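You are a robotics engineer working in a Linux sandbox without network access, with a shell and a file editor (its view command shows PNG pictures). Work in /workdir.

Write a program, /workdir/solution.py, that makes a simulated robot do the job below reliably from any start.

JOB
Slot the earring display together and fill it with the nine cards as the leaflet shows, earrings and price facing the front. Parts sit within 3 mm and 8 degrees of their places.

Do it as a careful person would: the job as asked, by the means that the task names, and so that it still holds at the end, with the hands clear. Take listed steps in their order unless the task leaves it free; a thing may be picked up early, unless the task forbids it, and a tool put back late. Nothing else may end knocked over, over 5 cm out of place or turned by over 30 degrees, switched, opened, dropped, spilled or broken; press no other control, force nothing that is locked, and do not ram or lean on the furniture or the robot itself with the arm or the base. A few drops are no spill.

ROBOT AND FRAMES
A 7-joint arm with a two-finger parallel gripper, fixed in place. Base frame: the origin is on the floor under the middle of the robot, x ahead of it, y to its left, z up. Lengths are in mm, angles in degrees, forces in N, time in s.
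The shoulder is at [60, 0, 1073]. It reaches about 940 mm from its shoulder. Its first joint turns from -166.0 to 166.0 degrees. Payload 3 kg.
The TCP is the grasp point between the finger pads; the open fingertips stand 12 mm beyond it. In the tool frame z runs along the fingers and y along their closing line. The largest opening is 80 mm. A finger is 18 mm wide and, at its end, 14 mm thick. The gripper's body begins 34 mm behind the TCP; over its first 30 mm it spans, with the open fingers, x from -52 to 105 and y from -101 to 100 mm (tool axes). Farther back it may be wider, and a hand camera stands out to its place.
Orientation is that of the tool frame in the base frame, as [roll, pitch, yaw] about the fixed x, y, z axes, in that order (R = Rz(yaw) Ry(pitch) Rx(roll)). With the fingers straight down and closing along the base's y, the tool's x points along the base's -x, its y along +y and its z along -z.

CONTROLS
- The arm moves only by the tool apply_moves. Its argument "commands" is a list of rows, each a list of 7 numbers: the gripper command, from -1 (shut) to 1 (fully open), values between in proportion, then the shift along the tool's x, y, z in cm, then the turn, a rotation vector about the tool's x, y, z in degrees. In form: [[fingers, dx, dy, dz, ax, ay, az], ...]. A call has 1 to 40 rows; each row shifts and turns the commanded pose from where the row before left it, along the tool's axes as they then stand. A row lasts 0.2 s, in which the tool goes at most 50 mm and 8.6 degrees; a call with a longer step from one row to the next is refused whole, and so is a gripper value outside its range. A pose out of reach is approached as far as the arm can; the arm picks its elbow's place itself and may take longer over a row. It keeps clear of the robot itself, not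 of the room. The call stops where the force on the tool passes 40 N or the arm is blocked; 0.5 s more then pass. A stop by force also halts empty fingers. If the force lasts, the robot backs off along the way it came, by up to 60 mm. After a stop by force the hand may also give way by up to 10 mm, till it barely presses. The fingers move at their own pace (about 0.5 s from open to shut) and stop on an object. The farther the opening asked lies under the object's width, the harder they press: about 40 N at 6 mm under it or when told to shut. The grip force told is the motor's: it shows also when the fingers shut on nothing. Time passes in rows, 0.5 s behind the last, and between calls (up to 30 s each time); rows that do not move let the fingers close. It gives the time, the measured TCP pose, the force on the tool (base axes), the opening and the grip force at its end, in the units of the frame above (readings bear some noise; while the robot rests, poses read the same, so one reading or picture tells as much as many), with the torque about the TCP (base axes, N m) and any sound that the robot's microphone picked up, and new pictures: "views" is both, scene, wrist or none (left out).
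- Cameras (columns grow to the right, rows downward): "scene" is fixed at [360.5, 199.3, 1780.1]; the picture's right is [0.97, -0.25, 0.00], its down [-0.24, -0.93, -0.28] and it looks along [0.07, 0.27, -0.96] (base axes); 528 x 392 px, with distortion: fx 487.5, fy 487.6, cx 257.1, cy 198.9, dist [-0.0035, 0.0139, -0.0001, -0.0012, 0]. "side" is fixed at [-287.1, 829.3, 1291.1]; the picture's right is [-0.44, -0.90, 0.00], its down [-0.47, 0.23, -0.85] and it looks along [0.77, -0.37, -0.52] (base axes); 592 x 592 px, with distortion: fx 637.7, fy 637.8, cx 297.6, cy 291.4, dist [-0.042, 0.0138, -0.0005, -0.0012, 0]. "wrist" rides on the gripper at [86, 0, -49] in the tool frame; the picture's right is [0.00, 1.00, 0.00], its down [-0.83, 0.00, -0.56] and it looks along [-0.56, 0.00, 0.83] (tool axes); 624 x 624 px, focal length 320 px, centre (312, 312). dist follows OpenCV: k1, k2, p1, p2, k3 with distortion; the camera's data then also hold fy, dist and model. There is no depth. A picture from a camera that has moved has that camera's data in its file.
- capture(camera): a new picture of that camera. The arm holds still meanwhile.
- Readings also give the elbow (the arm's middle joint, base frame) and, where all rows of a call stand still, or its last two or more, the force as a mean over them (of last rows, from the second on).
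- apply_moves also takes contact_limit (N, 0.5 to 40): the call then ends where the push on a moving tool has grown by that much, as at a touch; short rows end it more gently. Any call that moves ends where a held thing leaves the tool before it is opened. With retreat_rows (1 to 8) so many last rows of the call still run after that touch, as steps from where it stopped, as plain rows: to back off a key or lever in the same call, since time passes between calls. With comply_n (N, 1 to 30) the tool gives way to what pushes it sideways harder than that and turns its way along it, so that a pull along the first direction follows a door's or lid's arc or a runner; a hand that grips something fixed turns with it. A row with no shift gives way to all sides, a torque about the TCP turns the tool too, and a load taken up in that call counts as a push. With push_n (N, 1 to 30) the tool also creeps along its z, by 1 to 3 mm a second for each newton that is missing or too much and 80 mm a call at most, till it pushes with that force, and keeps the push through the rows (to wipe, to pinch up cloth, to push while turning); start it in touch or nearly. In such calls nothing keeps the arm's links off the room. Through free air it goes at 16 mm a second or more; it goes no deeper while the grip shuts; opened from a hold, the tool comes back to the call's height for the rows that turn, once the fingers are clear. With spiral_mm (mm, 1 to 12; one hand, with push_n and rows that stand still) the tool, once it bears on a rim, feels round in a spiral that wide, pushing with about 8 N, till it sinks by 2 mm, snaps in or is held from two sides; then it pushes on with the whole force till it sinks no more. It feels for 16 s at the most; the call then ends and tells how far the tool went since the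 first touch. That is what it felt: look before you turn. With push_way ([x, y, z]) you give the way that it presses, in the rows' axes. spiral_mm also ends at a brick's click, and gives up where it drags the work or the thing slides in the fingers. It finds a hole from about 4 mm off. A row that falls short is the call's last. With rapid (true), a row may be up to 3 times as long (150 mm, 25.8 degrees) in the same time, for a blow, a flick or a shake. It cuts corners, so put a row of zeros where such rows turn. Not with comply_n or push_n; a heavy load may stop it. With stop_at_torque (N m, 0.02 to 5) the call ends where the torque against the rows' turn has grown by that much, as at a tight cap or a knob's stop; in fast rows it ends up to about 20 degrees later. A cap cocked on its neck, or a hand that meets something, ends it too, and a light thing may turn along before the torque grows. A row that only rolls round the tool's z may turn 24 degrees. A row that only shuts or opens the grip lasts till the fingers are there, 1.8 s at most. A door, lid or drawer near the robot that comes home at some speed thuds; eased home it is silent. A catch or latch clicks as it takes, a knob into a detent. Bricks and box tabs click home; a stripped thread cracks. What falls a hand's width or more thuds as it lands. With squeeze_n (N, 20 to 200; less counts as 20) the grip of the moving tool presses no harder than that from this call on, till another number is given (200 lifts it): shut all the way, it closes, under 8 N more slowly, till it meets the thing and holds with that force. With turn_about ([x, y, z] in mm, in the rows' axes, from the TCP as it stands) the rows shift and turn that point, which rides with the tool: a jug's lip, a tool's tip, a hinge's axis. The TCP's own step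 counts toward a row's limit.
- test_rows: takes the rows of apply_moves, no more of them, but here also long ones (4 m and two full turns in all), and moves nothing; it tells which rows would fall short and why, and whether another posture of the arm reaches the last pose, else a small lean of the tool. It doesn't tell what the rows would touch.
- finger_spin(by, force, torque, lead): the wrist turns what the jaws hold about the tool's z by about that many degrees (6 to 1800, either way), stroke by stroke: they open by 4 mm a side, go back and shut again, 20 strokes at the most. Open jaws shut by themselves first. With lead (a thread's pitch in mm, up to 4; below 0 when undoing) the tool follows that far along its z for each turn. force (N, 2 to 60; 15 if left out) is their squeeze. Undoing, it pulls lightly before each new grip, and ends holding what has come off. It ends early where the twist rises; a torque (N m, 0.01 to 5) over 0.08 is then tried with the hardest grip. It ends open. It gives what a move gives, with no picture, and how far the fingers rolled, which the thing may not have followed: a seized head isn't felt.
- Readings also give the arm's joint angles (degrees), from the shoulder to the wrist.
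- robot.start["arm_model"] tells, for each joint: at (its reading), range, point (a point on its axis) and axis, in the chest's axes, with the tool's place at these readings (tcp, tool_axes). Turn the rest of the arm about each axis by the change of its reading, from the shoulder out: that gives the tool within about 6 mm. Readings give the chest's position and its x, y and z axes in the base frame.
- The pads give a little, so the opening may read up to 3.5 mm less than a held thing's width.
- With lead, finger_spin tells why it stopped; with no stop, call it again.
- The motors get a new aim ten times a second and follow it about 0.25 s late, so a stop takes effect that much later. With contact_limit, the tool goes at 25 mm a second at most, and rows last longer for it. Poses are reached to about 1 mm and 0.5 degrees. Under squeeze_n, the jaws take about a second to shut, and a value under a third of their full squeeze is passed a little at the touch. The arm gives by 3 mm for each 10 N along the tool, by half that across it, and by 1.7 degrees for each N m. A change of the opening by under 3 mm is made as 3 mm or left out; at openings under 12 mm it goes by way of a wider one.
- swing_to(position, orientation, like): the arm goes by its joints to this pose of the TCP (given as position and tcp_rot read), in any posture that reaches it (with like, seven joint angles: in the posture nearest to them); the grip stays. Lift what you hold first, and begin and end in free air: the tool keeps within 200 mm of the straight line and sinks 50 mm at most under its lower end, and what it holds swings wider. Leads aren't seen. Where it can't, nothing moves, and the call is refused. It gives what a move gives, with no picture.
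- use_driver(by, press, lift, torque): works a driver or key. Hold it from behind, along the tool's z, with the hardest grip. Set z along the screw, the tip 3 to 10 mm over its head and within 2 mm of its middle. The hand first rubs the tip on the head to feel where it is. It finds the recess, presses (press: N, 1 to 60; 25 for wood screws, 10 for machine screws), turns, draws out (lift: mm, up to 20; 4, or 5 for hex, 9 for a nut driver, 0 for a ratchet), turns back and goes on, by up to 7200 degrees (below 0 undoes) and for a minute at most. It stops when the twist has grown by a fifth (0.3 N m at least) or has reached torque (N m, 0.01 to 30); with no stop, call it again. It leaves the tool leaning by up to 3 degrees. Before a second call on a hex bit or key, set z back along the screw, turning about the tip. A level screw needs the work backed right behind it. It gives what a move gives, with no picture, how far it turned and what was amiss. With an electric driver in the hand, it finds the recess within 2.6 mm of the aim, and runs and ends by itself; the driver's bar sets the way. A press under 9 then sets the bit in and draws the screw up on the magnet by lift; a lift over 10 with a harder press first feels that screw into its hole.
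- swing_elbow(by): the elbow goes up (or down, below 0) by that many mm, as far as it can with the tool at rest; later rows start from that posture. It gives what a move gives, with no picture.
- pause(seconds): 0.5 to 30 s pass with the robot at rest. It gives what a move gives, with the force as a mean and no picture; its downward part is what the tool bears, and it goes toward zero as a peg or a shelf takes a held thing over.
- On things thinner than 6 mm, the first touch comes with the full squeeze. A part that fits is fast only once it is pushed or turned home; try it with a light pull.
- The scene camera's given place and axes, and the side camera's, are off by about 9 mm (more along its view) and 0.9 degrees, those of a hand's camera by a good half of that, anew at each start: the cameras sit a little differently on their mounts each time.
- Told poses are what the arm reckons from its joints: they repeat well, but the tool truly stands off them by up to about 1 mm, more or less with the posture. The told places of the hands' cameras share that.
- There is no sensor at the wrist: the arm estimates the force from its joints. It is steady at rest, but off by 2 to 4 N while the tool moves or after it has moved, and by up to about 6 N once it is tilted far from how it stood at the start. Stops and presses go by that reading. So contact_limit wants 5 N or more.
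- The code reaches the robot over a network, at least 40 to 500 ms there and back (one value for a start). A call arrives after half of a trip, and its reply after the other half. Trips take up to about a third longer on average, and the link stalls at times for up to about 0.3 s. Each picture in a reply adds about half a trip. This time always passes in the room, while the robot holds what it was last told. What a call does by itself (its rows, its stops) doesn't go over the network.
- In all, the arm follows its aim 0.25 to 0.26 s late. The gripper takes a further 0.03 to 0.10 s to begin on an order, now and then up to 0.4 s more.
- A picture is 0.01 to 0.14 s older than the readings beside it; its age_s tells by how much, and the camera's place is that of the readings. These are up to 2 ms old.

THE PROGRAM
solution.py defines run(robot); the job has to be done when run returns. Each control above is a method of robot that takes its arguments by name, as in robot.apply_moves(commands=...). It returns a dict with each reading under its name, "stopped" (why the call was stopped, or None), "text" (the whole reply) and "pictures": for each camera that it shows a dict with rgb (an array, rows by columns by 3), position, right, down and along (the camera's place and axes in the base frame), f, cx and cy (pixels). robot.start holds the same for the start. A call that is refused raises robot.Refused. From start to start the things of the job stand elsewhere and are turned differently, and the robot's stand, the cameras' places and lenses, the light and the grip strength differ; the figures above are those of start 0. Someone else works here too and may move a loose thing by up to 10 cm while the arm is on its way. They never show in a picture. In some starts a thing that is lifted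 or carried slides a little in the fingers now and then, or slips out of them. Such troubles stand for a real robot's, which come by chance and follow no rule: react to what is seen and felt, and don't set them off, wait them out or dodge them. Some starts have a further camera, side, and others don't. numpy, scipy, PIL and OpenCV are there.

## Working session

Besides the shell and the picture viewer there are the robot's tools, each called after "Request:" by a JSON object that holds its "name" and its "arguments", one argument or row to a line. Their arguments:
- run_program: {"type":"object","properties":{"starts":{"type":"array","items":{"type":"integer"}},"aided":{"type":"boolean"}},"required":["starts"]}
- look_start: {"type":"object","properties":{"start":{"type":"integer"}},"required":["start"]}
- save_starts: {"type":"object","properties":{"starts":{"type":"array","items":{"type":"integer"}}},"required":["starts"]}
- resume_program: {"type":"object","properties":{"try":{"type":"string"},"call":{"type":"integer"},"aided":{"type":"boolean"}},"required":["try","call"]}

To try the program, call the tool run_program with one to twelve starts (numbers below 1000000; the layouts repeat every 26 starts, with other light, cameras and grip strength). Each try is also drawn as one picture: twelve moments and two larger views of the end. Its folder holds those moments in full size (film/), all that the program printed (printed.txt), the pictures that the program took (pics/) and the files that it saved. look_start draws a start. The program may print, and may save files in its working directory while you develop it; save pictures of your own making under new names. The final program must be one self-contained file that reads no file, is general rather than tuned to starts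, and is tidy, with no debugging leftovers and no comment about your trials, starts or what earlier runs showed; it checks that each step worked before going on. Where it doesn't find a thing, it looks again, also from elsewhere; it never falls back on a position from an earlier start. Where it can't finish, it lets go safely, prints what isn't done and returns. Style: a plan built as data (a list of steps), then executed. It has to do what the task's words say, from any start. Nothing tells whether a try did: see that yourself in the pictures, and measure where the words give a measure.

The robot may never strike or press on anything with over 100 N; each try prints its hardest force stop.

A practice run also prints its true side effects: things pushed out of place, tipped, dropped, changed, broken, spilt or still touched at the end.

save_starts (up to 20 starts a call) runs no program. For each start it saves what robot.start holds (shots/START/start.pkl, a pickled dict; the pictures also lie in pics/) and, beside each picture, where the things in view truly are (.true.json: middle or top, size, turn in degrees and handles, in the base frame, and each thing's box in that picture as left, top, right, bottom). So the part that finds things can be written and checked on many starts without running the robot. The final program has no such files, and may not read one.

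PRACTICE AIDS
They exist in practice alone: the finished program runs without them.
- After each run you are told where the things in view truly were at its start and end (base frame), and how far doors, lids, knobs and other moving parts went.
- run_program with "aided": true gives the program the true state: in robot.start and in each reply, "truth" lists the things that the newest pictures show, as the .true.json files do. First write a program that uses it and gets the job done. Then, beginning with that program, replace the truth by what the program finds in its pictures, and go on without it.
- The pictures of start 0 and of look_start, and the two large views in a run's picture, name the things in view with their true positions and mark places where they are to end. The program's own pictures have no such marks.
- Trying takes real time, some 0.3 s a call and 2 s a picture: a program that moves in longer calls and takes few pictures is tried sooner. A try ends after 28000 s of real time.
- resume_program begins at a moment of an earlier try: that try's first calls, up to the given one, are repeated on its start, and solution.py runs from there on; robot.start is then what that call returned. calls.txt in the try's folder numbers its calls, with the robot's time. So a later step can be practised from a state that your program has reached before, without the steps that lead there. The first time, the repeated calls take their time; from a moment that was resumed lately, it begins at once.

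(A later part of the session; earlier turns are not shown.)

```bash
cd /workdir && ls && wc -l src/*.py dev/*.py && cat src/d_job.py
```

```text
__pycache__
build.sh
dev
lg.sh
m1.png
m2.png
pics
rc.sh
runs
shots
solution.py
src
src_v1
src_v2
src_v3
src_v4
src_v5
src_v6
src_v7
start0
tr.py
v1.png
v2.png
   334 src/a_geom.py
   419 src/b_vision.py
   123 src/c_arm.py
   912 src/d_job.py
    38 dev/base0.py
    24 dev/c1.py
    21 dev/c10.py
    14 dev/c2.py
    21 dev/c3.py
    19 dev/c4.py
    24 dev/c5.py
    21 dev/c6.py
     7 dev/c7.py
    15 dev/c8.py
    12 dev/c9.py
     9 dev/chk.py
    20 dev/col.py
    30 dev/col2.py
     9 dev/col3.py
    51 dev/common.py
     8 dev/edit.py
    94 dev/ef.py
    25 dev/explore.py
    31 dev/hooks.py
    66 dev/hunt.py
    10 dev/land.py
    15 dev/leaf.py
    12 dev/leaf2.py
   517 dev/lib.py
    16 dev/m1.py
    16 dev/m2.py
    11 dev/m3.py
    27 dev/m4.py
    23 dev/m5.py
    26 dev/marks.py
    11 dev/miss.py
    13 dev/mont.py
    20 dev/oj.py
    16 dev/p22.py
    36 dev/plan_all.py
    12 dev/r1.py
     5 dev/r2.py
    16 dev/sl2.py
    16 dev/slides.py
    12 dev/slips.py
    12 dev/t1.py
    23 dev/t10.py
    15 dev/t2.py
    12 dev/t3.py
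    13 dev/t4.py
     9 dev/t5.py
     4 dev/t6.py
    10 dev/t7.py
    27 dev/t8.py
    10 dev/t9.py
    24 dev/th.py
    17 dev/tm.py
    10 dev/v.py
    17 dev/x1.py
    28 dev/x_drop.py
     8 dev/x_load.py
    11 dev/x_some.py
    22 dev/x_stats.py
     6 dev/z1.py
  3455 total


# ---------------------------------------------------------------- the plan

@dataclass
class Step:
    """A part goes into its support, to the seat in the support's frame, sliding in by depth."""
    name: str
    shape: Shape
    support: str
    seat: np.ndarray
    depth: float


# Sides and rails are set toward the back of their play, as the cards lean forward in theirs.
ROWS = {"front": ("pink", "teal", "black"), "middle": ("teal", "black", "pink"),
        "top": ("black", "pink", "teal")}
PLAN = [
    Step("left side", SIDE, "base", shift(-90, 15.4, 4) @ spin(z=90), 10),
    Step("right side", SIDE, "base", shift(90, 15.4, 4) @ spin(z=90), 10),
    Step("front rail", RAIL, "base", shift(0, -26.4, 25), 11),
    Step("middle rail", RAIL, "base", shift(0, 13.6, 55), 11),
    Step("top rail", RAIL, "base", shift(0, 53.6, 85), 11),
    Step("left cone", CONE, "base", shift(-102, -66, 14), 10),
    Step("right cone", CONE, "base", shift(102, -66, 14), 10),
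    Step("plaque", PLAQUE, "base", shift(0, -68, 4), 10),
] + [Step(f"{colour} card of the {row} row", card, f"{row} rail",
          shift(70 * (colours.index(colour) - 1), 0.1, 10), 10)
     for row, colours in ROWS.items() for colour, card in CARDS.items()]

BASE_VIEWS = [hand(0, -15, 120), hand(0, 20, 105, 0, 20), hand(20, 0, 140, 90),
              hand(10, 0, 105, 90, 25), hand(0, 10, 150, 170)]
SURVEY = [((SIDE, RAIL), [hand(-290, -20, 230), hand(-340, -40, 200, -30)]),
          ((*CARDS.values(), PLAQUE, CONE), [hand(250, -30, 220), hand(330, -20, 190)])]
AREAS = [(450, -50), (450, 60), (270, -30), (-270, -30), (0, -60), (-450, -20)]
REVIEW, PARKED = hand(0, -50, 190, 0, 15), hand(0, -120, 260, 0, -15)

# The tray and the table, the other goods that may lie on it, and the board with the leaflet.
GROUND = np.array([box(MAT_X + RIM, (TRAY_EDGE, MAT_Y[1] + RIM), (-50, 0)),
                   box(900, (TABLE_EDGE, 600), (-50, -TABLE_DROP))])
GOODS = np.array([box((430 * s, 900 * s), (TABLE_EDGE, 600), (-50, 30)) for s in (-1, 1)])
LEAFLET_POSE, LEAFLET = shift(0, 144, 0) @ spin(x=-30), box(218, (0, 20), (-12, 420))[None]

# How well a fit has to be rated, and how far a part may be from where it is thought to be.
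SURE, LIKELY, POSSIBLE = 0.82, 0.7, 0.48
IN_RACK, ON_FLAT = (1.5, 1.5, 0.4, 2.5, 0.1, 0.5), (3, 3, 0.5, 0.4, 0.4, 3)
IN_SEAT, AS_SUPPORT = (1, 1, 1.5, 2, 0.5, 0.5), (2, 2, 0.7, 0.15, 0.15, 0.4)
FIRM_IN_HAND, SUNK_IN_HAND = (0.3, 0.6, 0.3, 2, 0.3, 0.25), (0.4, 0.6, 11, 2, 0.5, 0.25)
ASTRAY, ASTRAY_IN_HAND = (2, 2, 2, 3, 3, 3), (2, 0.6, 2, 2, 3, 1)

ATTEMPTS = 12

# The opening of the fingers when they draw a card over the mat.
SPREAD = 20

# A part first enters its seat by ENTRY. Where it doesn't, it is tried a little to each side.
ENTRY = 6.0
ACROSS, ALONG = (0, -1.2, 1.2, -2.4, 2.4, -3.6, 3.6), (0, 1.3, -1.3, 2.6, -2.6, 4, -4)
AROUND = sorted(product(ALONG, ACROSS), key=norm)[:21]


@dataclass
class Spot:
    """Where a part may be put: its seat in a support's frame, and how deep it slides in there."""
    support: Thing
    seat: np.ndarray
    depth: float = 0.0
    cost: float = 0.0

    @property
    def T(self):
        return self.support.T @ self.seat


def resting(shape, turn):
    """The pose of a part, so turned, that rests with its middle over the origin."""
    T = shift(*-apply(turn, shape.middle)) @ turn
    return shift(z=-apply(T, shape.corners)[:, 2].min()) @ T


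FLAT = [spin(x=90), spin(z=180) @ spin(x=-90)]


def brink(shape):
    """The y at which a board, FLAT on its face or back, has its top out over the tray's edge."""
    return TRAY_EDGE + max(6, shape.middle[2] - 23)


def stances(shape, fallen):
    """The ways in which a part may stand in the tray's frame, or lie if it may have fallen."""
    if shape is RAIL:
        return [spin(z=a) for a in span(90, 2)]
    if shape is SIDE:
        return [spin(z=0), spin(z=180)]
    if shape is CONE:
        return [np.eye(4)] + [resting(CONE, spin(z=a) @ spin(y=tilt)) for a in range(0, 360, 12)
                              for tilt in (90, 104.4) if fallen]
    return [spin(x=a) for a in ((0,) if shape is PLAQUE else (0, 3, 5.5, -5.5))]


@dataclass
class Grasp:
    """A way to take a part: the tool in the part's frame, and the part in the tool's once lifted.

    The fingers come with that opening, go through the poses of the swing, and close to that width.
    """
    cost: float
    T: np.ndarray
    opening: float
    width: float
    held: np.ndarray = None
    swing: tuple = ()

    def __post_init__(self):
        self.held = inv(self.T) if self.held is None else self.held


def usual_grasps(shape, firm):
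    """A cone may also be taken by its tip, which does for carrying but is not firm."""
    pads = [(5 * i, hand(x, 0, z, 90, pitch)) for i, (x, z) in enumerate(shape.holds)
            for pitch in span(135 if shape is CONE else 55, 5)]
    if shape is CONE and not firm:
        pads += [(10 + abs(roll) / 4, hand(0, 0, 47, 90, pitch) @ spin(x=roll))
                 for pitch in span(30, 5) for roll in (0, -8, 8)]
    turns = [(0, a) for a in range(0, 360, 8)] if shape is CONE else [(0, 0), (3, 180)]
    return [Grasp(cost + more, about((T[0, 3], 0, 0), spin(z=a)) @ T @ shift(z=-6),
                  shape.opening, shape.width) for cost, T in pads for more, a in turns]


def pinches(shape):
    """A stiff board that lies flat is taken by two of its edges."""
    x, z, turn, width = shape.pinch
    return [Grasp(20 - 3 * deep, shift(x, 0, z) @ spin(y=turn) @ spin(x=face)
                  @ hand(0, 0, 12 * np.cos(a) + 9.3 * abs(np.sin(a)) - deep, yaw, np.degrees(a)),
                  width + 14, width)
            for face, yaw, deep in product((90, -90), (0, 180), (0, 1, 2, 3))
            for a in np.radians(span(55, 5))]


def scoop(shape, rim, up, yaw, slant, deep):
    """One finger reaches deep past a board's rim, at a slant to its face.

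    Its pad raises the board about the far edge and slides on down it. Only when the board lies
    almost flat against that pad do the fingers close.
    """
    length = -apply(inv(rim), shape.corners)[:, 2].min()
    thickness = shape.width / 2 + (up * shape.boxes[:, :, 1]).max()
    a = np.radians(slant)
    opening = (thickness + 1 + deep * np.sin(a)) / np.cos(a) + 5
    start = shift(y=-up * shape.width / 2) @ spin(x=-up * slant)
    tool = start @ hand(0, up * (opening / 2 - 1.5), 12 - deep, yaw)
    pad = apply(start, (0, -up * (1.5 - shape.width / 2), 0))
    raised = np.linspace(0, max(0, a - (opening - shape.width) / 2 / length), 8)
    inward = 1 + np.clip(raised / 0.45 - 1.3, 0, 1) * (11 - deep)
    swing = [rim @ shift(*(0, up * r * np.sin(b), r * np.cos(b) - length) - pad) @ tool
             for b, r in zip(raised, length - inward)]
    aside = abs(apply(inv(rim), shape.middle)[0])
    return Grasp(5 + slant / 8 + 100 / deep + aside / 4, rim @ tool, opening, shape.width,
                 inv(rim @ hand(0, 0, 13 - deep - inward[-1], yaw)), swing)


def scoops(shape):
    rims = [shift(x, 0, z) @ spin(y=outward) for x, z, outward in shape.rims]
    ways = (scoop(shape, *how) for how in
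            product(rims, (-1, 1), (90, 270), (0, 25, 40, 52, 62, 68, 74), (3.5, 5, 7, 10)))
    return [way for way in ways if clearance(inv(way.held), finger_boxes(shape.width),
                                             [(np.eye(4), shape.boxes)]) > -1]


@lru_cache(maxsize=None)
def grasps(shape, firm, astray):
    ways = usual_grasps(shape, firm)
    if astray:
        ways += [*scoops(shape), *(pinches(shape) if shape.pinch else ())]
    return [way for way in ways if clearance(way.T, HAND_BOXES, [(np.eye(4), shape.boxes)]) > 1.5]


def squared(T, shape):
    """A part's pose in the tool frame, once the pads have centred it and turned it flat."""
    if shape is CONE:
        turn = np.cross(T[:3, 2], T[:3, 2] * (1, 0, 1))
    else:
        across = T[:3, np.abs(T[1, :3]).argmax()]
        turn = np.cross(across, (0, np.sign(across[1]), 0))
    T = spin(*np.degrees(turn)) @ T
    x, z = shape.pinch[:2] if shape.pinch else (0, 0)
    return shift(y=-apply(T, (x, 0, z))[1]) @ T


def play(part):
    return ASTRAY if part.astray else IN_RACK if part.racked else ON_FLAT


def misfit(part, T):
    """How far a part is from the pose T: the shift of its foot, and its turn."""
    off = inv(T) @ part.T
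    if part.shape is CONE:
        return norm(off[:3, 3]), between(off[:3, 2], (0, 0, 1))
    return norm(off[:3, 3]), min(norm(rotvec(off @ spin(z=a))) for a in part.shape.turns)


class Insertion:
    """Feels the held part into a spot: first across the slot, then along it.

    A board is tilted so that the corner at one end (-1 or 1) of its foot goes in ahead, well
    inside the slot. That corner slides to the slot's end, and the board swings in about it.
    Other parts (end 0) go in level. Places are those of the corner, in the spot's frame.
    """

    def __init__(self, arm, spot, end):
        self.arm, self.held, self.spot, self.end = arm, arm.held, spot, end
        self.foot = end * self.held.shape.foot
        self.tilt = end and np.degrees(np.arcsin((ENTRY + 2.5) / (2 * self.foot)))
        self.inside, self.entered = self.foot - 5 * end, spot.depth - ENTRY

    def tool(self, x, y, z, tilted=True):
        return self.spot.T @ shift(x, y, z) @ spin(y=self.tilt * tilted) @ shift(-self.foot) \
            @ inv(self.held.T)

    def place(self, x=None):
        return apply(inv(self.spot.T) @ self.arm.T @ self.held.T,
                     (self.foot if x is None else x, 0, 0))

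    def descend(self, offset, z):
        arm, x, y = self.arm, self.inside + offset[0], offset[1]
        over = self.tool(x, y, self.spot.depth + 4)
        arm.move(self.tool(x, y, self.place()[2]))
        if arm.feel(over):
            arm.settle(over, apply(self.held.T, (self.foot, 0, 0)))
            arm.feel(self.tool(x, y, z), 10.0, step=2.0)
        note("in", offset, self.place() - (self.inside, 0, 0))

    def withdraw(self):
        self.arm.move(shift(z=10 + max(0, self.spot.depth - self.place()[2])) @ self.arm.T, step=10)

    def sound(self):
        """A touch on the rim tells how low the part hangs in the fingers."""
        shape = self.held.shape
        self.descend((0, 5.5 + shape.width / 2 * bool(shape.foot)), self.spot.depth - 15)
        sunk = max(self.place()[2] - self.spot.depth + 0.5, -8 if self.held.astray else -1.5)
        self.held.T = inv(self.arm.T) @ shift(z=-sunk) @ self.arm.T @ self.held.T
        self.withdraw()

    def swing_in(self, along, y):
        arm = self.arm
        if self.end or along:
            arm.feel(self.tool(self.foot + self.end + along, y, self.entered), step=2.0)
        x = self.place()[0]
        if not self.end or arm.feel(self.tool(x, y, self.entered, False), 12.0, step=2.0):
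            arm.feel(self.tool(x - self.end / 2, y, -5, False), 12.0, step=2.0)
        note("home", along, x - self.foot, self.place(0))
        if self.place(0)[2] < 3:
            return True
        arm.feel(self.tool(x, y, self.entered + 1))
        return False

    def attempt(self, offset):
        self.descend(offset, self.entered)
        x, y, z = self.place()
        if z < self.entered + 2.5 and any(self.swing_in(offset[0] + (self.end or 1) * along, y)
                                        for along in ALONG):
            return True
        self.withdraw()
        return False

    def run(self):
        """Tells whether the part is home."""
        if not (self.held.astray and self.end) and self.attempt((0, 0)):
            return True
        self.sound()
        return any(map(self.attempt, AROUND if self.held.shape is CONE else product([0], ACROSS)))


# ---------------------------------------------------------------- the job

class Job:
    def __init__(self, robot):
        self.robot, self.arm = robot, Arm(robot)
        self.base = Thing(BASE, np.eye(4))
        self.loose, self.placed, self.emptied = [], {"base": self.base}, []
        self.grasp, self.origin, self.lost = None, [], []
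        self.phantoms, self.shunned = [], []

    # What stands where

    @property
    def tray(self):
        return self.base.T

    def parts(self, but=None):
        return [t.solid for t in (*self.loose, *self.placed.values()) if t is not but]

    def racks(self):
        return [t.rack for t in self.loose + self.emptied if t.racked]

    def obstacles(self, but=None):
        return self.parts(but) + self.racks() + [(self.tray @ LEAFLET_POSE, LEAFLET)]

    def solids(self, but=None):
        return self.obstacles(but) + [(self.tray, GROUND)]

    def hiders(self, but=None):
        held = self.arm.held
        return self.parts(but) + self.racks() \
            + ([(self.arm.T @ held.T, held.shape.boxes)] if held else [])

    def missing(self, shape):
        return sum(step.shape is shape and step.name not in self.placed for step in PLAN) \
            - sum(t.shape is shape for t in self.loose)

    def seat(self, step):
        return Spot(self.placed[step.support], step.seat, step.depth)

    def ground(self, around, reach, step):
        """Places on the tray, the base and the table, about a point of the tray's frame."""
        x, y = (grid(span(reach[0], step), span(reach[1], step)) + around[:2]).T
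        z = np.where(off_mat(x, y) < RIM + 6, 0, -TABLE_DROP) + 14 * (abs(x) < 125) * (abs(y) < 85)
        return apply(self.tray, np.c_[x, y, z][y > TABLE_EDGE])

    # Finding things

    def find_tray(self):
        """Roughly the tray's frame; the arm goes aside if it may be hiding it."""
        arm = self.arm
        home = shift(*arm.T[:2, 3] * (360 / norm(arm.T[:2, 3]) - 1), 30) @ arm.T
< truncated lines 415-694 >
... (1 - t) / (1 - wait)))
                    for t in np.linspace(0, 1, 13)]
            rooms = [min(8, clearance(T @ flat, shape.boxes, self.obstacles(part))) for T in path]
            if rooms[-1] > 7 and all(np.diff(np.minimum(rooms, 2)) > -0.5):
                for yaw in (90, -90, 0):
                    tools = [T @ hand(0, 0, 17, yaw) for T in path]
                    if all(self.room(T, SPREAD, part) > 1 and spare_reach(T) > 5 for T in tools) and \
                            all(abs(self.arm.wrist_at(T)) < WRIST_RANGE for T in tools):
                        options.append((norm(move) / 20 - np.mean(rooms) - abs(yaw) / 90, tools))
        return min(options, key=lambda o: o[0], default=[None])[-1]

    def stopovers(self, part):
        """Lists of spots where a part may be put down to be taken anew, the most useful first.

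        A board goes into an empty rack, or else is laid or tipped flat at the brink of the tray.
        A cone is stood up on the mat, leaning no more than lets it fall upright, or else laid so
        that it can be stood up.
        """
        shape = part.shape
        yield [Spot(rack, np.eye(4), shape.holder[1, 2], norm(rack.T[:2, 3]) / 20)
               for rack in self.emptied if rack.shape is shape
               and all(norm(t.T[:3, 3] - rack.T[:3, 3]) > 15 for t in self.loose)]
        if shape.foot and part.astray:
            places = self.free_places(part, [brink(shape)], resting(shape, FLAT[0]))
            places = list(islice(places, 3))
            yield [Spot(self.base, T @ resting(shape, turn)) for T in places for turn in FLAT]
            tipped = [spin(z=-a) @ spin(x=20) @ spin(y=a) for a in (90, 180, 270)]
            places = self.free_places(part, [-90], resting(shape, FLAT[0]))
            yield [Spot(self.base, T @ shift(*apply(turn, (0, 20, 0))[:2]) @ resting(shape, turn))
                   for T in islice(places, 3) for turn in tipped]
        places = list(islice(self.free_places(part), 2))
        if shape is RAIL:
            yield [Spot(self.base, T) for T in places]
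        if shape is not CONE:
            return
        standing = [Spot(self.base, T @ resting(CONE, spin(z=a) @ spin(y=tilt)), cost=tilt / 4)
                    for T in places for tilt in (0, 12, 24)
                    for a in (range(0, 360, 90) if tilt else [0])]
        yield standing
        lying = [T @ resting(CONE, spin(z=a) @ spin(y=104.4))
                 for T in places for a in range(0, 360, 45)]
        ways = [(T, self.way(Thing(CONE, self.tray @ T), standing)) for T in lying]
        yield [Spot(self.base, T, cost=way[0]) for T, way in ways if way]

    def view_of(self, shape, grasp):
        """A pose over a grasp from which the part shows well; thin parts are seen from aside."""
        aside = grasp[:3, 1] * -np.sign(grasp[:3, 1] @ (self.tray[:3, 1] + self.tray[:3, 0] / 2))
        return shift(*aside * (50 if shape.width < 10 else 0)) @ shift(z=50) @ grasp

    # Taking and putting

    def pick(self, part, grasp):
        arm, shape = self.arm, part.shape
        note("grasp", grasp.T[:3, 3], grasp.T[:3, 2], lean(part.T @ grasp.T), grasp.opening, grasp.cost)
        arm.opening, doubtful = grasp.opening, [replace(part)] * (1 + (part.quality < LIKELY))
        views = [] if part.astray else [self.view_of(shape, part.T @ grasp.T)]
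        seen = self.examine(part, play(part), views)
        if seen.quality < (POSSIBLE if shape is CONE else LIKELY):
            self.phantoms += doubtful
            raise Mishap(f"the {shape.name} is not where it was")
        part.T, part.quality, tool = seen.T, seen.quality, seen.T @ grasp.T
        if part.astray and (lean(tool) > 60 or self.room(tool, grasp.opening, part) < -1):
            raise Mishap(f"the {shape.name} lies otherwise than it seemed")
        clear = backed_off(tool, min(50, 20 + part.corners[:, 2].max() - tool[2, 3]))
        self.travel(backed_off(tool, 50))
        arm.move(clear)
        arm.settle(clear, np.zeros(3), 0.6)
        if not arm.feel(tool) and norm(arm.T[:3, 3] - tool[:3, 3]) > 2:
            self.shunned.append(tool)
            arm.move(backed_off(arm.T, 50))
            raise Mishap("the fingers met something")
        held = squared(inv(arm.T) @ tool @ grasp.held, shape)
        if grasp.swing and not arm.follow([arm.T] + [part.T @ T for T in grasp.swing], contact_limit=8.0):
            note("swing stopped", (arm.T - part.T @ grasp.swing[-1])[:3, 3], arm.reply["wrist_force"])
        arm.grip(0)
        note("grip", arm.gap, (inv(tool) @ arm.T)[:3, 3], arm.reply["wrist_force"])
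        if not 0.05 < arm.gap < grasp.width + 2:
            arm.grip(grasp.opening)
            arm.move(backed_off(arm.T, 50))
            self.phantoms += doubtful * (part.quality < SURE)
            self.shunned += [tool] * part.astray
            raise Mishap(f"the fingers missed the {shape.name}")
        self.loose.remove(part)
        self.grasp, self.origin = grasp, [Spot(self.base, inv(self.tray) @ part.T)] * (not part.astray)
        if part.racked:
            rack = Thing(shape, levelled(part.T), True)
            self.emptied = [t for t in self.emptied if norm(t.middle - rack.middle) > 15] + [rack]
            self.origin = [Spot(rack, np.eye(4), shape.holder[1, 2])]
        arm.held = Thing(shape, held, astray=part.astray)
        self.lift(part)

    def lift(self, part):
        """Raises the part just taken. If it is stuck or slides far in the fingers, it is set back."""
        arm, tool = self.arm, self.arm.T
        raised = shift(z=30) @ tool
        if not (arm.feel(raised, 20.0) if part.astray else arm.move(raised, step=10)):
            arm.feel(tool, 10.0)
            self.let_go(part)
            self.shunned.append(tool)
            raise Mishap(f"the {part.shape.name} did not lift")
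        if self.look_in_hand(arm.shot()) > 10 and not part.astray:
            arm.feel(tool, 10.0, step=3.0)
            if (arm.T @ arm.held.T)[2, 3] < part.T[2, 3] + 4:
                self.let_go(part)
            raise Mishap(f"the {part.shape.name} slid in the fingers")

    def slide(self, part, path):
        """Sets the fingertips on a flat part, and draws it along the path."""
        arm = self.arm
        note("slide", apply(inv(self.tray), path[0][:3, 3]), apply(inv(self.tray), path[-1][:3, 3]), rotvec(path[-1] @ inv(path[0])))
        arm.grip(SPREAD)
        self.travel(shift(z=30) @ path[0])
        if not arm.feel(shift(z=-6) @ path[0], 6.0) and arm.follow([arm.T] * 6, push_n=9.0):
            start = arm.T @ inv(path[0])
            arm.follow(arm.path([start @ T for T in path[1:]], 5.0, False), push_n=9.0)
        note("slid", (inv(path[-1]) @ arm.T)[:3, 3], arm.reply["wrist_force"])
        self.loose.remove(part)
        self.lost.append((part.shape, arm.T))
        arm.move(shift(z=30) @ arm.T, step=15)

    def look_in_hand(self, shot):
        """Measures the held part anew, and tells how far it has sunk in the fingers.

        A card shows only edge on here, so how low it hangs is left to be felt.
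        """
        held, tool = self.arm.held, self.arm.T
        thing = replace(held, T=tool @ squared(held.T, held.shape))
        level = np.cross(tool[:3, 1], (0, 0, 1))
        pads = shift(*apply(tool, (0, 0, 6))) @ spin(z=heading(level))
        thin = held.shape in CARDS.values()
        seen = locate(thing, [shot], [], ASTRAY_IN_HAND if held.astray and not thin else FIRM_IN_HAND, pads)
        if not thin:
            sunk = locate(thing, [shot], [], SUNK_IN_HAND, pads)
            if sunk.T[2, 3] < seen.T[2, 3] - 2 and sunk.quality > seen.quality + 0.05:
                seen = sunk
        note("in hand", (seen.T - thing.T)[:3, 3] @ pads[:3, :3], rotvec(inv(pads) @ seen.T @ inv(thing.T) @ pads), seen.quality, seen.quality)
        if seen.quality > POSSIBLE:
            held.T = inv(tool) @ seen.T
        return thing.T[2, 3] - (tool @ held.T)[2, 3]

    def look_at(self, support, shot):
        self.track(shot)
        if support.shape is RAIL:
            seen = self.measure(support, [shot], AS_SUPPORT)
            note("support", (inv(support.T) @ seen.T)[:3, 3], rotvec(inv(support.T) @ seen.T), seen.quality)
            support.T = seen.T if seen.quality > LIKELY else support.T

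    def put(self, spot):
        """Sets the held part down at the spot and lets go. Gives it as it stands."""
        arm, held = self.arm, self.arm.held
        for _ in range(2):
            self.travel(shift(z=spot.depth + 20) @ spot.T @ inv(held.T))
            shot = arm.shot()
            self.look_in_hand(shot)
            self.look_at(spot.support, shot)
            if not spot.depth:
                arm.feel(shift(z=-4) @ spot.T @ inv(held.T), step=3.0)
            if not spot.depth or Insertion(arm, spot, self.leading_end(spot)).run():
                part = Thing(held.shape, spot.T, astray=held.astray)
                self.let_go(part)
                return part
        raise Mishap(f"the {held.shape.name} does not go in")

    def let_go(self, part):
        arm = self.arm
        arm.grip(self.grasp.opening)
        arm.move(backed_off(arm.T, 22 + part.corners[:, 2].max() - arm.T[2, 3]), step=15)

    def put_away(self):
        """Frees the hand: the part goes back where it came from, or else to a stopover."""
        held = self.arm.held
        if held:
            part = replace(held, T=self.arm.T @ held.T)
            flat = [Spot(self.base, T) for T in islice(self.free_places(part), 3)]
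            for spots in chain([self.origin], self.stopovers(part), [flat]):
                try:
                    way = self.seating(part, replace(self.grasp, held=held.T), spots)
                    if way:
                        self.put(way[1])
                except Mishap as why:
                    print(f"putting the {held.shape.name} away: {why}")
                if not self.arm.held:
                    return

    # Checking

    def check(self, step, views=()):
        """Looks for a step's part at its seat. Only if it sits there is the step done."""
        seat = self.seat(step).T
        seen = self.examine(self.placed.setdefault(step.name, Thing(step.shape, seat)), IN_SEAT, views)
        del self.placed[step.name]
        away, turn = misfit(seen, self.seat(step).T)
        note("check", away, turn, seen.quality)
        if seen.quality > LIKELY and away < 3 and turn < 8:
            self.placed[step.name] = replace(seen, astray=False)
        elif seen.quality > LIKELY:
            self.loose.append(replace(seen, astray=True))
        else:
            self.lost.append((step.shape, seat))

    def review(self):
        """Looks the display over; a part that carries no other and is not in place is done again."""
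        shot = self.shot_from(self.tray @ REVIEW)
        self.track(shot)
        for step in PLAN:
            part = self.placed[step.name]
            seen = self.measure(part, [shot], IN_SEAT)
            note("review", step.name, apply(inv(self.tray), seen.middle), misfit(seen, part.T), seen.quality)
            if step.shape not in (SIDE, RAIL) and \
                    (seen.quality < LIKELY or misfit(seen, part.T)[0] > 2.5):
                self.check(step)

    # Doing a step

    def attempt(self, step):
        """Takes a part to the step's seat or, where no one grasp will do for that, nearer to it."""
        shape = step.shape
        if self.missing(shape) > 0:
            lost = [inv(self.tray) @ shift(*T[:3, 3]) for s, T in self.lost[::-1] if s is shape]
            self.search(shape, [T[:2, 3] for T in distinct(lost, shape, 80)])
        if not any(t.shape is shape for t in self.loose):
            self.search(shape, AREAS)
        if not any(t.shape is shape for t in self.loose):
            raise Lost(f"no {shape.name} can be found")
        part, grasp, spot = self.choose(shape, self.seat(step))
        if not grasp:
            self.slide(part, spot)
            return
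        self.pick(part, grasp)
        part = self.put(spot)
        if misfit(part, self.seat(step).T)[0] < 1:
            self.placed[step.name] = part
            self.track(self.arm.shot())
            self.check(step, [self.view_of(shape, part.T @ inv(grasp.held))])
            return
        note("stopover", apply(inv(self.tray), part.T[:3, 3]), part.T[:3, 2])
        if shape.foot and not spot.depth:
            self.lost.append((shape, shift(*part.middle)))
            return
        if shape is CONE and part.T[2, 2] > 0.5:
            part.T = shift(*part.T[:2, 3], self.tray[2, 3])
        self.loose.append(Thing(shape, part.T, racked=bool(spot.depth), quality=1.0))

    def recover(self, step):
        """Frees the hand and finds out anew where everything is."""
        arm = self.arm
        self.put_away()
        if arm.held:
            raise Mishap("the hand can't be freed")
        strays = [t for t in self.loose if t.astray and t.shape is step.shape]
        lost = [(step.shape, shift(*t.middle)) for t in strays] + [(step.shape, arm.T)]
        self.loose = [t for t in self.loose if t not in strays]
        arm.grip(max(arm.opening, step.shape.opening))
        self.track(self.shot_from(self.tray @ REVIEW))
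        self.survey()
        if self.missing(step.shape) > 0:
            self.check(step)
        self.lost += lost

    def carry_out(self, step):
        troubled, losses = False, 0
        for _ in range(ATTEMPTS):
            try:
                if troubled:
                    self.recover(step)
                troubled = False
                if step.name not in self.placed:
                    self.attempt(step)
            except Mishap as why:
                print(f"{step.name}: {why}")
                note("MISHAP", why)
                troubled, losses = True, losses + isinstance(why, Lost)
            if step.name in self.placed:
                return
            if losses == 2:
                break
        raise Mishap(f"the {step.name} could not be fitted")

    def stand_down(self):
        """Lets go of what the hand may hold, and takes the hand clear."""
        self.put_away()
        if self.arm.held:
            self.arm.feel(shift(z=-250) @ self.arm.T)
            self.arm.grip(self.grasp.opening)
        self.travel(self.tray @ PARKED)


def run(robot):
    job = Job(robot)

    def undone():
        return [step for step in PLAN if step.name not in job.placed]

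    try:
        job.find_base()
        try:
            job.survey()
            for _ in range(3):
                if undone():
                    for step in undone():
                        note("==", step.name)
                        job.carry_out(step)
                    job.review()
        finally:
            job.stand_down()
    except (Mishap, robot.Refused) as why:
        print(f"Stopped: {why}")
    print("Not done: " + ", ".join(s.name for s in undone()) if undone() else "All is in place.")
```

```bash
cd /workdir && sed -n 305,600p src/d_job.py
```

```text
            + ([(self.arm.T @ held.T, held.shape.boxes)] if held else [])

    def missing(self, shape):
        return sum(step.shape is shape and step.name not in self.placed for step in PLAN) \
            - sum(t.shape is shape for t in self.loose)

    def seat(self, step):
        return Spot(self.placed[step.support], step.seat, step.depth)

    def ground(self, around, reach, step):
        """Places on the tray, the base and the table, about a point of the tray's frame."""
        x, y = (grid(span(reach[0], step), span(reach[1], step)) + around[:2]).T
        z = np.where(off_mat(x, y) < RIM + 6, 0, -TABLE_DROP) + 14 * (abs(x) < 125) * (abs(y) < 85)
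        return apply(self.tray, np.c_[x, y, z][y > TABLE_EDGE])

    # Finding things

    def find_tray(self):
        """Roughly the tray's frame; the arm goes aside if it may be hiding it."""
        arm = self.arm
        home = shift(*arm.T[:2, 3] * (360 / norm(arm.T[:2, 3]) - 1), 30) @ arm.T
        yield tray_in(self.robot.start["pictures"]["scene"])
        for aside in (45, -45, 80):
            arm.move(spin(z=aside) @ home)
            yield tray_in(self.robot.capture(camera="scene")["pictures"]["scene"])

    def find_base(self):
        """Finds the display's base, and with it how the hand camera really sits on its mount."""
        arm = self.arm
        for tray in (tray for tray, score in self.find_tray() if score > 0.35):
            arm.move(tray @ hand(0, -20, 270))
            shots = [arm.shot()]
            firsts = [base_in(shots[0], tray, 45, 56, 4.5)]
            note("first", firsts[0].quality)
            if firsts[0].quality < POSSIBLE:
                continue
            tray = levelled(firsts[0].T)
            for view in BASE_VIEWS:
                arm.move(tray @ view)
                shots.append(arm.shot())
                firsts.append(base_in(shots[-1], tray, 24, 24, 1.5))
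            base = fit(Thing(BASE, tray), shots, [], (10, 10, 10, 1, 1, 3), tray, (2.5, 3, 2, 2),
                       firsts, mount_sigmas=(5, 5, 5, 0.6, 0.6, 0.6))
            note("base", base.T[:3, 3], rotvec(base.T), base.quality, shots[0].mount[:3, 3])
            if base.quality > LIKELY:
                arm.mount, self.base.T = shots[0].mount, levelled(base.T)
                return
            arm.move(tray @ hand(0, -20, 270))
        raise Mishap("the display's base can't be found")

    def track(self, shot):
        """The tray slides when it is pushed, so all on it is moved to where the base shows."""
        seen = locate(self.base, [shot], self.hiders(self.base), AS_SUPPORT)
        note("track", (inv(self.tray) @ seen.T)[:3, 3], rotvec(inv(self.tray) @ seen.T), seen.quality)
        if seen.quality > LIKELY:
            slide = shift(z=self.tray[2, 3] - seen.T[2, 3]) @ levelled(seen.T) @ inv(self.tray)
            for thing in (*self.loose, *self.placed.values(), *self.emptied):
                thing.T = slide @ thing.T

    def measure(self, part, shots, sigmas=None, tries=1500):
        sigmas = play(part) if sigmas is None else sigmas
        return locate(part, shots, self.hiders(part), sigmas, levelled(part.T), tries)

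    def unknown(self, thing):
        """Whether there is room for a thing where it seems to be."""
        if thing.racked:
            room = clearance(*thing.rack, self.parts() + [t.rack for t in self.loose if t.racked])
        elif thing.astray:
            room = clearance(*thing.solid, self.parts() + [(self.tray, GROUND)]) + 9
        else:
            room = clearance(*thing.solid, self.solids())

        def same(others):
            return sum(t.shape is thing.shape and norm(t.middle - thing.middle) < 15 for t in others)

        return room > -3 and not same(self.loose + list(self.placed.values())) and \
            same(t for t in self.phantoms if t.astray == thing.astray) < 2

    def sightings(self, shape, shots, places, fallen=False):
        """Time and again, the best fit of a part of this kind where none is known to be."""
        racked = shape.holder is not None
        turns = [pose(self.tray[:3, :3]) @ turn for turn in stances(shape, fallen)]
        ranked = islice(distinct(rank(shape, shots, turns, places, racked), shape, 8), 80)
        guesses, fits = [Thing(shape, T, racked) for T in ranked], {}
        while True:
            for guess in islice(filter(self.unknown, guesses), 5):
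                fits[guess] = fits.get(guess) or self.measure(guess, shots, tries=300)
            yield max(filter(self.unknown, fits.values()), key=lambda t: t.quality,
                      default=Thing(shape, self.tray))

    def stray(self, hint, shots, around):
        """The best fit of a part like the hint, near it or elsewhere, that may lie any way."""
        shape = hint.shape
        known = [(t.shape.colour, t.solid) for t in (*self.loose, *self.placed.values())] \
            + [("wood", rack) for rack in self.racks()] \
            + [("mat", (self.tray, box(MAT_X, MAT_Y, (-50, 0.1))[None]))]
        alike = [solid for colour, solid in known if colour == shape.colour] \
            + [(self.tray, GROUND), (self.tray @ LEAFLET_POSE, LEAFLET)]
        unlike = [solid for colour, solid in known if colour != shape.colour]
        poses = hunt(shape, shots, alike, unlike, self.tray @ shift(*around))
        guesses = filter(self.unknown, (Thing(shape, T, astray=True) for T in distinct(poses, shape, 4)))
        fits = [self.measure(guess, shots, tries=600) for guess in islice(guesses, 4)]
        fits.append(self.measure(Thing(shape, hint.T, astray=True), shots, np.multiply(ASTRAY, 2.5)))
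        return max(filter(self.unknown, fits), key=lambda t: t.quality, default=Thing(shape, self.tray))

    def survey(self):
        """Forgets where the parts in stock were, and finds them from above."""
        self.loose = [t for t in self.loose if t.astray]
        places = self.ground((0, -10), (440, 150), 2.5)
        for shapes, views in SURVEY:
            for view in views:
                if any(map(self.missing, shapes)):
                    shot = self.shot_from(self.tray @ view)
                for shape in filter(self.missing, shapes):
                    for part in islice(self.sightings(shape, [shot], places), self.missing(shape)):
                        if part.quality < (LIKELY if part.racked else SURE):
                            break
                        note("found", part.shape.name, apply(inv(self.tray), part.T[:3, 3]), part.quality)
                        self.loose.append(part)

    def outlooks(self, point, distance):
        """Poses of the hand from which to see a point, each from a new side, the front first."""
        here = shift(*point) @ pose(self.tray[:3, :3])
        options = [(abs(yaw) / 30, here @ hand(0, 0, 0, yaw, pitch) @ shift(z=-distance),
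                    self.arm.opening) for yaw in span(150, 30) for pitch in span(30, 15)]
        sights = []
        for _, tool, _ in sorted(self.possible(options), key=lambda o: o[0]):
            sight = point - apply(tool, CAMERA)
            if all(between(sight, other) > 25 for other in sights):
                sights.append(sight)
                yield tool

    def shot_from(self, view):
        self.travel(view, exact=False)
        return self.arm.shot()

    def search(self, shape, areas):
        """Looks at one area after the other, from several sides, for a part that is missing."""
        best = Thing(shape, self.tray)
        for x, y in areas:
            views = self.outlooks(apply(self.tray, (x, y, 0)), 170)
            shots = [self.shot_from(view) for view in islice(views, 4)]
            seen = next(self.sightings(shape, shots, self.ground((x, y), (120, 120), 3), True))
            note("search", (x, y), len(shots), apply(inv(self.tray), seen.middle), seen.quality)
            if seen.quality < SURE and len(shots) > 1:
                stray = self.stray(seen, shots, (x, y))
                note("stray", apply(inv(self.tray), stray.middle), stray.quality)
                seen = stray if stray.quality > seen.quality + 0.03 else seen
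            if seen.astray and seen.quality > POSSIBLE:
                seen = right_way_round(self.examine(seen, ASTRAY), shots, self.hiders(), self.tray)
                note("lies", apply(inv(self.tray), seen.middle), (inv(self.tray) @ seen.T)[:3, 1], (inv(self.tray) @ seen.T)[:3, 2], seen.quality)
            best = max(best, seen, key=lambda t: t.quality)
            if best.quality > (SURE if best.astray else LIKELY):
                break
        if best.quality > POSSIBLE:
            self.loose.append(best)

    def examine(self, part, sigmas, views=()):
        """The part as it shows from two sides, and from more while that leaves doubt."""
        more = self.outlooks(part.middle, 60 + part.shape.radius)
        shots, seen = [], Thing(part.shape, part.T)
        for view in islice(chain(islice(more, 2 - len(views)), views, more), 4):
            shots.append(self.shot_from(view))
            if len(shots) > 1 + part.astray:
                seen = self.measure(part, shots, np.multiply(sigmas, len(shots) - 1 - part.astray))
                note("look", apply(inv(self.tray), seen.T[:3, 3]), rotvec(inv(part.T) @ seen.T), seen.quality)
                if seen.quality > SURE:
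                    break
        return right_way_round(seen, shots, self.hiders(part), part.T) if part.astray else seen

    # Getting about

    def room(self, tool, opening, but=None):
        return min(clearance(tool, HAND_BOXES, self.solids(but) + [(self.tray, GOODS)]),
                   clearance(tool, finger_boxes(opening), self.solids(but)))

    def travel(self, goal, exact=True):
        """Goes to the goal, no higher than what is in the way asks for."""
        arm, held = self.arm, self.arm.held

        def free(tool):
            return self.room(tool, max(arm.gap, arm.opening)) > 10 and \
                (not held or clearance(tool @ held.T, held.shape.boxes, self.solids()) > 22)

        arm.raise_elbow()
        for height in min(arm.T[2, 3], goal[2, 3]) + np.arange(0, 400, 10):
            way = [shift(z=max(0, height - T[2, 3])) @ T for T in (arm.T, goal)]
            if all(map(free, arm.path(way[1:], 20.0, False, start=way[0]))):
                break
        if not arm.move(*way, goal):
            self.shunned.append(goal)
            note("not reached", apply(inv(self.tray), goal[:3, 3]), lean(goal), spare_reach(goal), arm.joints)
            if exact or arm.stopped:
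                raise Mishap(f"the arm did not get there ({arm.stopped or 'out of reach'})")

    def possible(self, options, but=None):
        """Those (cost, tool, opening, ...) in reach and with room on the way down, easy first."""
        reachable = []
        for cost, tool, *rest in options:
            if tool[2, 2] < -0.56:
                wrist = abs(self.arm.wrist_at(tool))
                far = min(spare_reach(backed_off(tool, by)) for by in (0, 50))
                near = 400 - 2.5 * lean(tool) - far
                if wrist < WRIST_RANGE and min(far, near) > 0:
                    cost += lean(tool) / 10 + max(0, wrist - 110) / 10 + 60 / (min(far, near) + 6)
                    reachable.append((cost, tool, *rest))
        for cost, tool, opening, *rest in sorted(reachable, key=lambda o: o[0]):
            if self.room(tool, opening, but) > 0.5:
                room = min(self.room(backed_off(tool, by), opening, but) for by in (0, 12, 25, 50))
                cost += 2 * max(0, 5 - room) + 10 * sum(
                    norm(T[:2, 3] - tool[:2, 3]) < 60 and norm(rotvec(inv(T) @ tool)) < 12
                    for T in self.shunned)
                if room > 0.5:
                    yield (cost, tool, opening, *rest)

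    # Choosing

    def seating(self, part, grasp, spots):
        """The best (cost, spot) to bring a part to in that grasp, if there is any."""
        shape = part.shape
        wish = self.tray[:3, 0] if shape is RAIL else -self.tray[:3, 1]
        turned = [replace(spot, seat=spot.seat @ spin(z=a)) for spot in spots for a in shape.turns]
        options = [(spot.cost + between(T[:3, 0], wish) / 30 * (len(shape.turns) > 1), T,
                    grasp.opening, spot) for spot in turned for T in [spot.T @ inv(grasp.held)]]
        return min(((o[0], o[3]) for o in islice(self.possible(options, part), 4)),
                   key=lambda o: o[0], default=None)

    def comes_free(self, part, grasp):
        """Whether the fingers have room to close on a part that is astray, and to raise it."""
        way = [part.T @ T for T in (grasp.T, *grasp.swing)]
        return self.room(way[-1], grasp.width, part) > -1 and \
            all(self.room(tool, grasp.opening, part) > 0 for tool in way[1::2])

    def way(self, part, spots):
        """The best (cost, grasp, spot) to take the part to one of the spots, if there is any."""
        options = [(grasp.cost, part.T @ grasp.T, grasp.opening, grasp) for grasp in
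                   grasps(part.shape, all(spot.depth for spot in spots), part.astray)]
        ways = ((cost, grasp, self.seating(part, grasp, spots))
                for cost, tool, _, grasp in self.possible(options, part)
                if not part.astray or self.comes_free(part, grasp))
        return min(islice(((cost + end[0], grasp, end[1]) for cost, grasp, end in ways if end), 40),
                   key=lambda o: o[0], default=None)

    def choose(self, shape, seat):
        """A part, and a grasp and spot for it: the seat if one grasp will do, else a stopover.

        A flat board may get no grasp but a way to slide. What is astray or lies on the display
        comes first.
        """
        def orderly(part):
            x, y, _ = apply(inv(self.tray), part.middle)
            return not part.astray and (abs(x) > 135 or abs(y) > 95)

        for tier in (False, True):
            parts = [t for t in self.loose if t.shape is shape and orderly(t) == tier]
            ways = [(way[0] + apply(inv(self.tray), part.middle)[1] / 10, part, *way[1:])
                    for part in parts for way in [self.way(part, [seat])] if way]
            if ways:
                return min(ways, key=lambda o: o[0])[1:]
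            for part in parts:
                path = shape in CARDS.values() and self.slideway(part)
                if path:
                    return part, None, path
                for spots in self.stopovers(part):
                    way = self.way(part, spots)
                    if way:
                        return part, *way[1:]
        raise Mishap(f"no {shape.name} can be taken")

    def leading_end(self, spot):
        """The end of the held board's foot that goes in first: the one nearer to the fingers,
        else the outer one, which then bears where its rail is carried."""
        held = self.arm.held
        lever = inv(held.T)[0, 3]
        wish = 1 if (lever if abs(lever) > 10 else spot.seat[0, 3]) >= 0 else -1
        ways = [Insertion(self.arm, spot, end) for end in (wish, -wish) if held.shape.foot]
        options = [(8 * i, way.tool(way.inside, 0, way.entered), self.arm.gap, way.end)
                   for i, way in enumerate(ways)]
        return min(self.possible(options), key=lambda o: o[0], default=[0])[-1]

    def free_places(self, part, rows=(-95, -70, -45, 0), turn=np.eye(4)):
        """Poses on the mat with room for a part, the roomiest first, well apart from each other."""
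        def merit(T):
            room = clearance(self.tray @ T @ turn, part.shape.boxes, self.obstacles(part))
            place = (self.tray @ T)[:2, 3]
            return min(room, 90) - abs(norm(place) - 560) / 10 - norm(place - part.middle[:2]) / 15

        places = [shift(x, y, 0) for x in span(330, 15) for y in rows]
        return distinct(sorted(places, key=merit, reverse=True), part.shape, 60)

    def slideway(self, part):
        """The tool's way that draws a card lying on the mat to its brink, if there is any."""
        shape, lying = part.shape, inv(self.tray) @ part.T
        if abs(lying[2, 1]) < 0.9 or part.lowest > self.tray[2, 3] + 6:
            return None
        flat = resting(shape, FLAT[int(lying[2, 1] < 0)])
```

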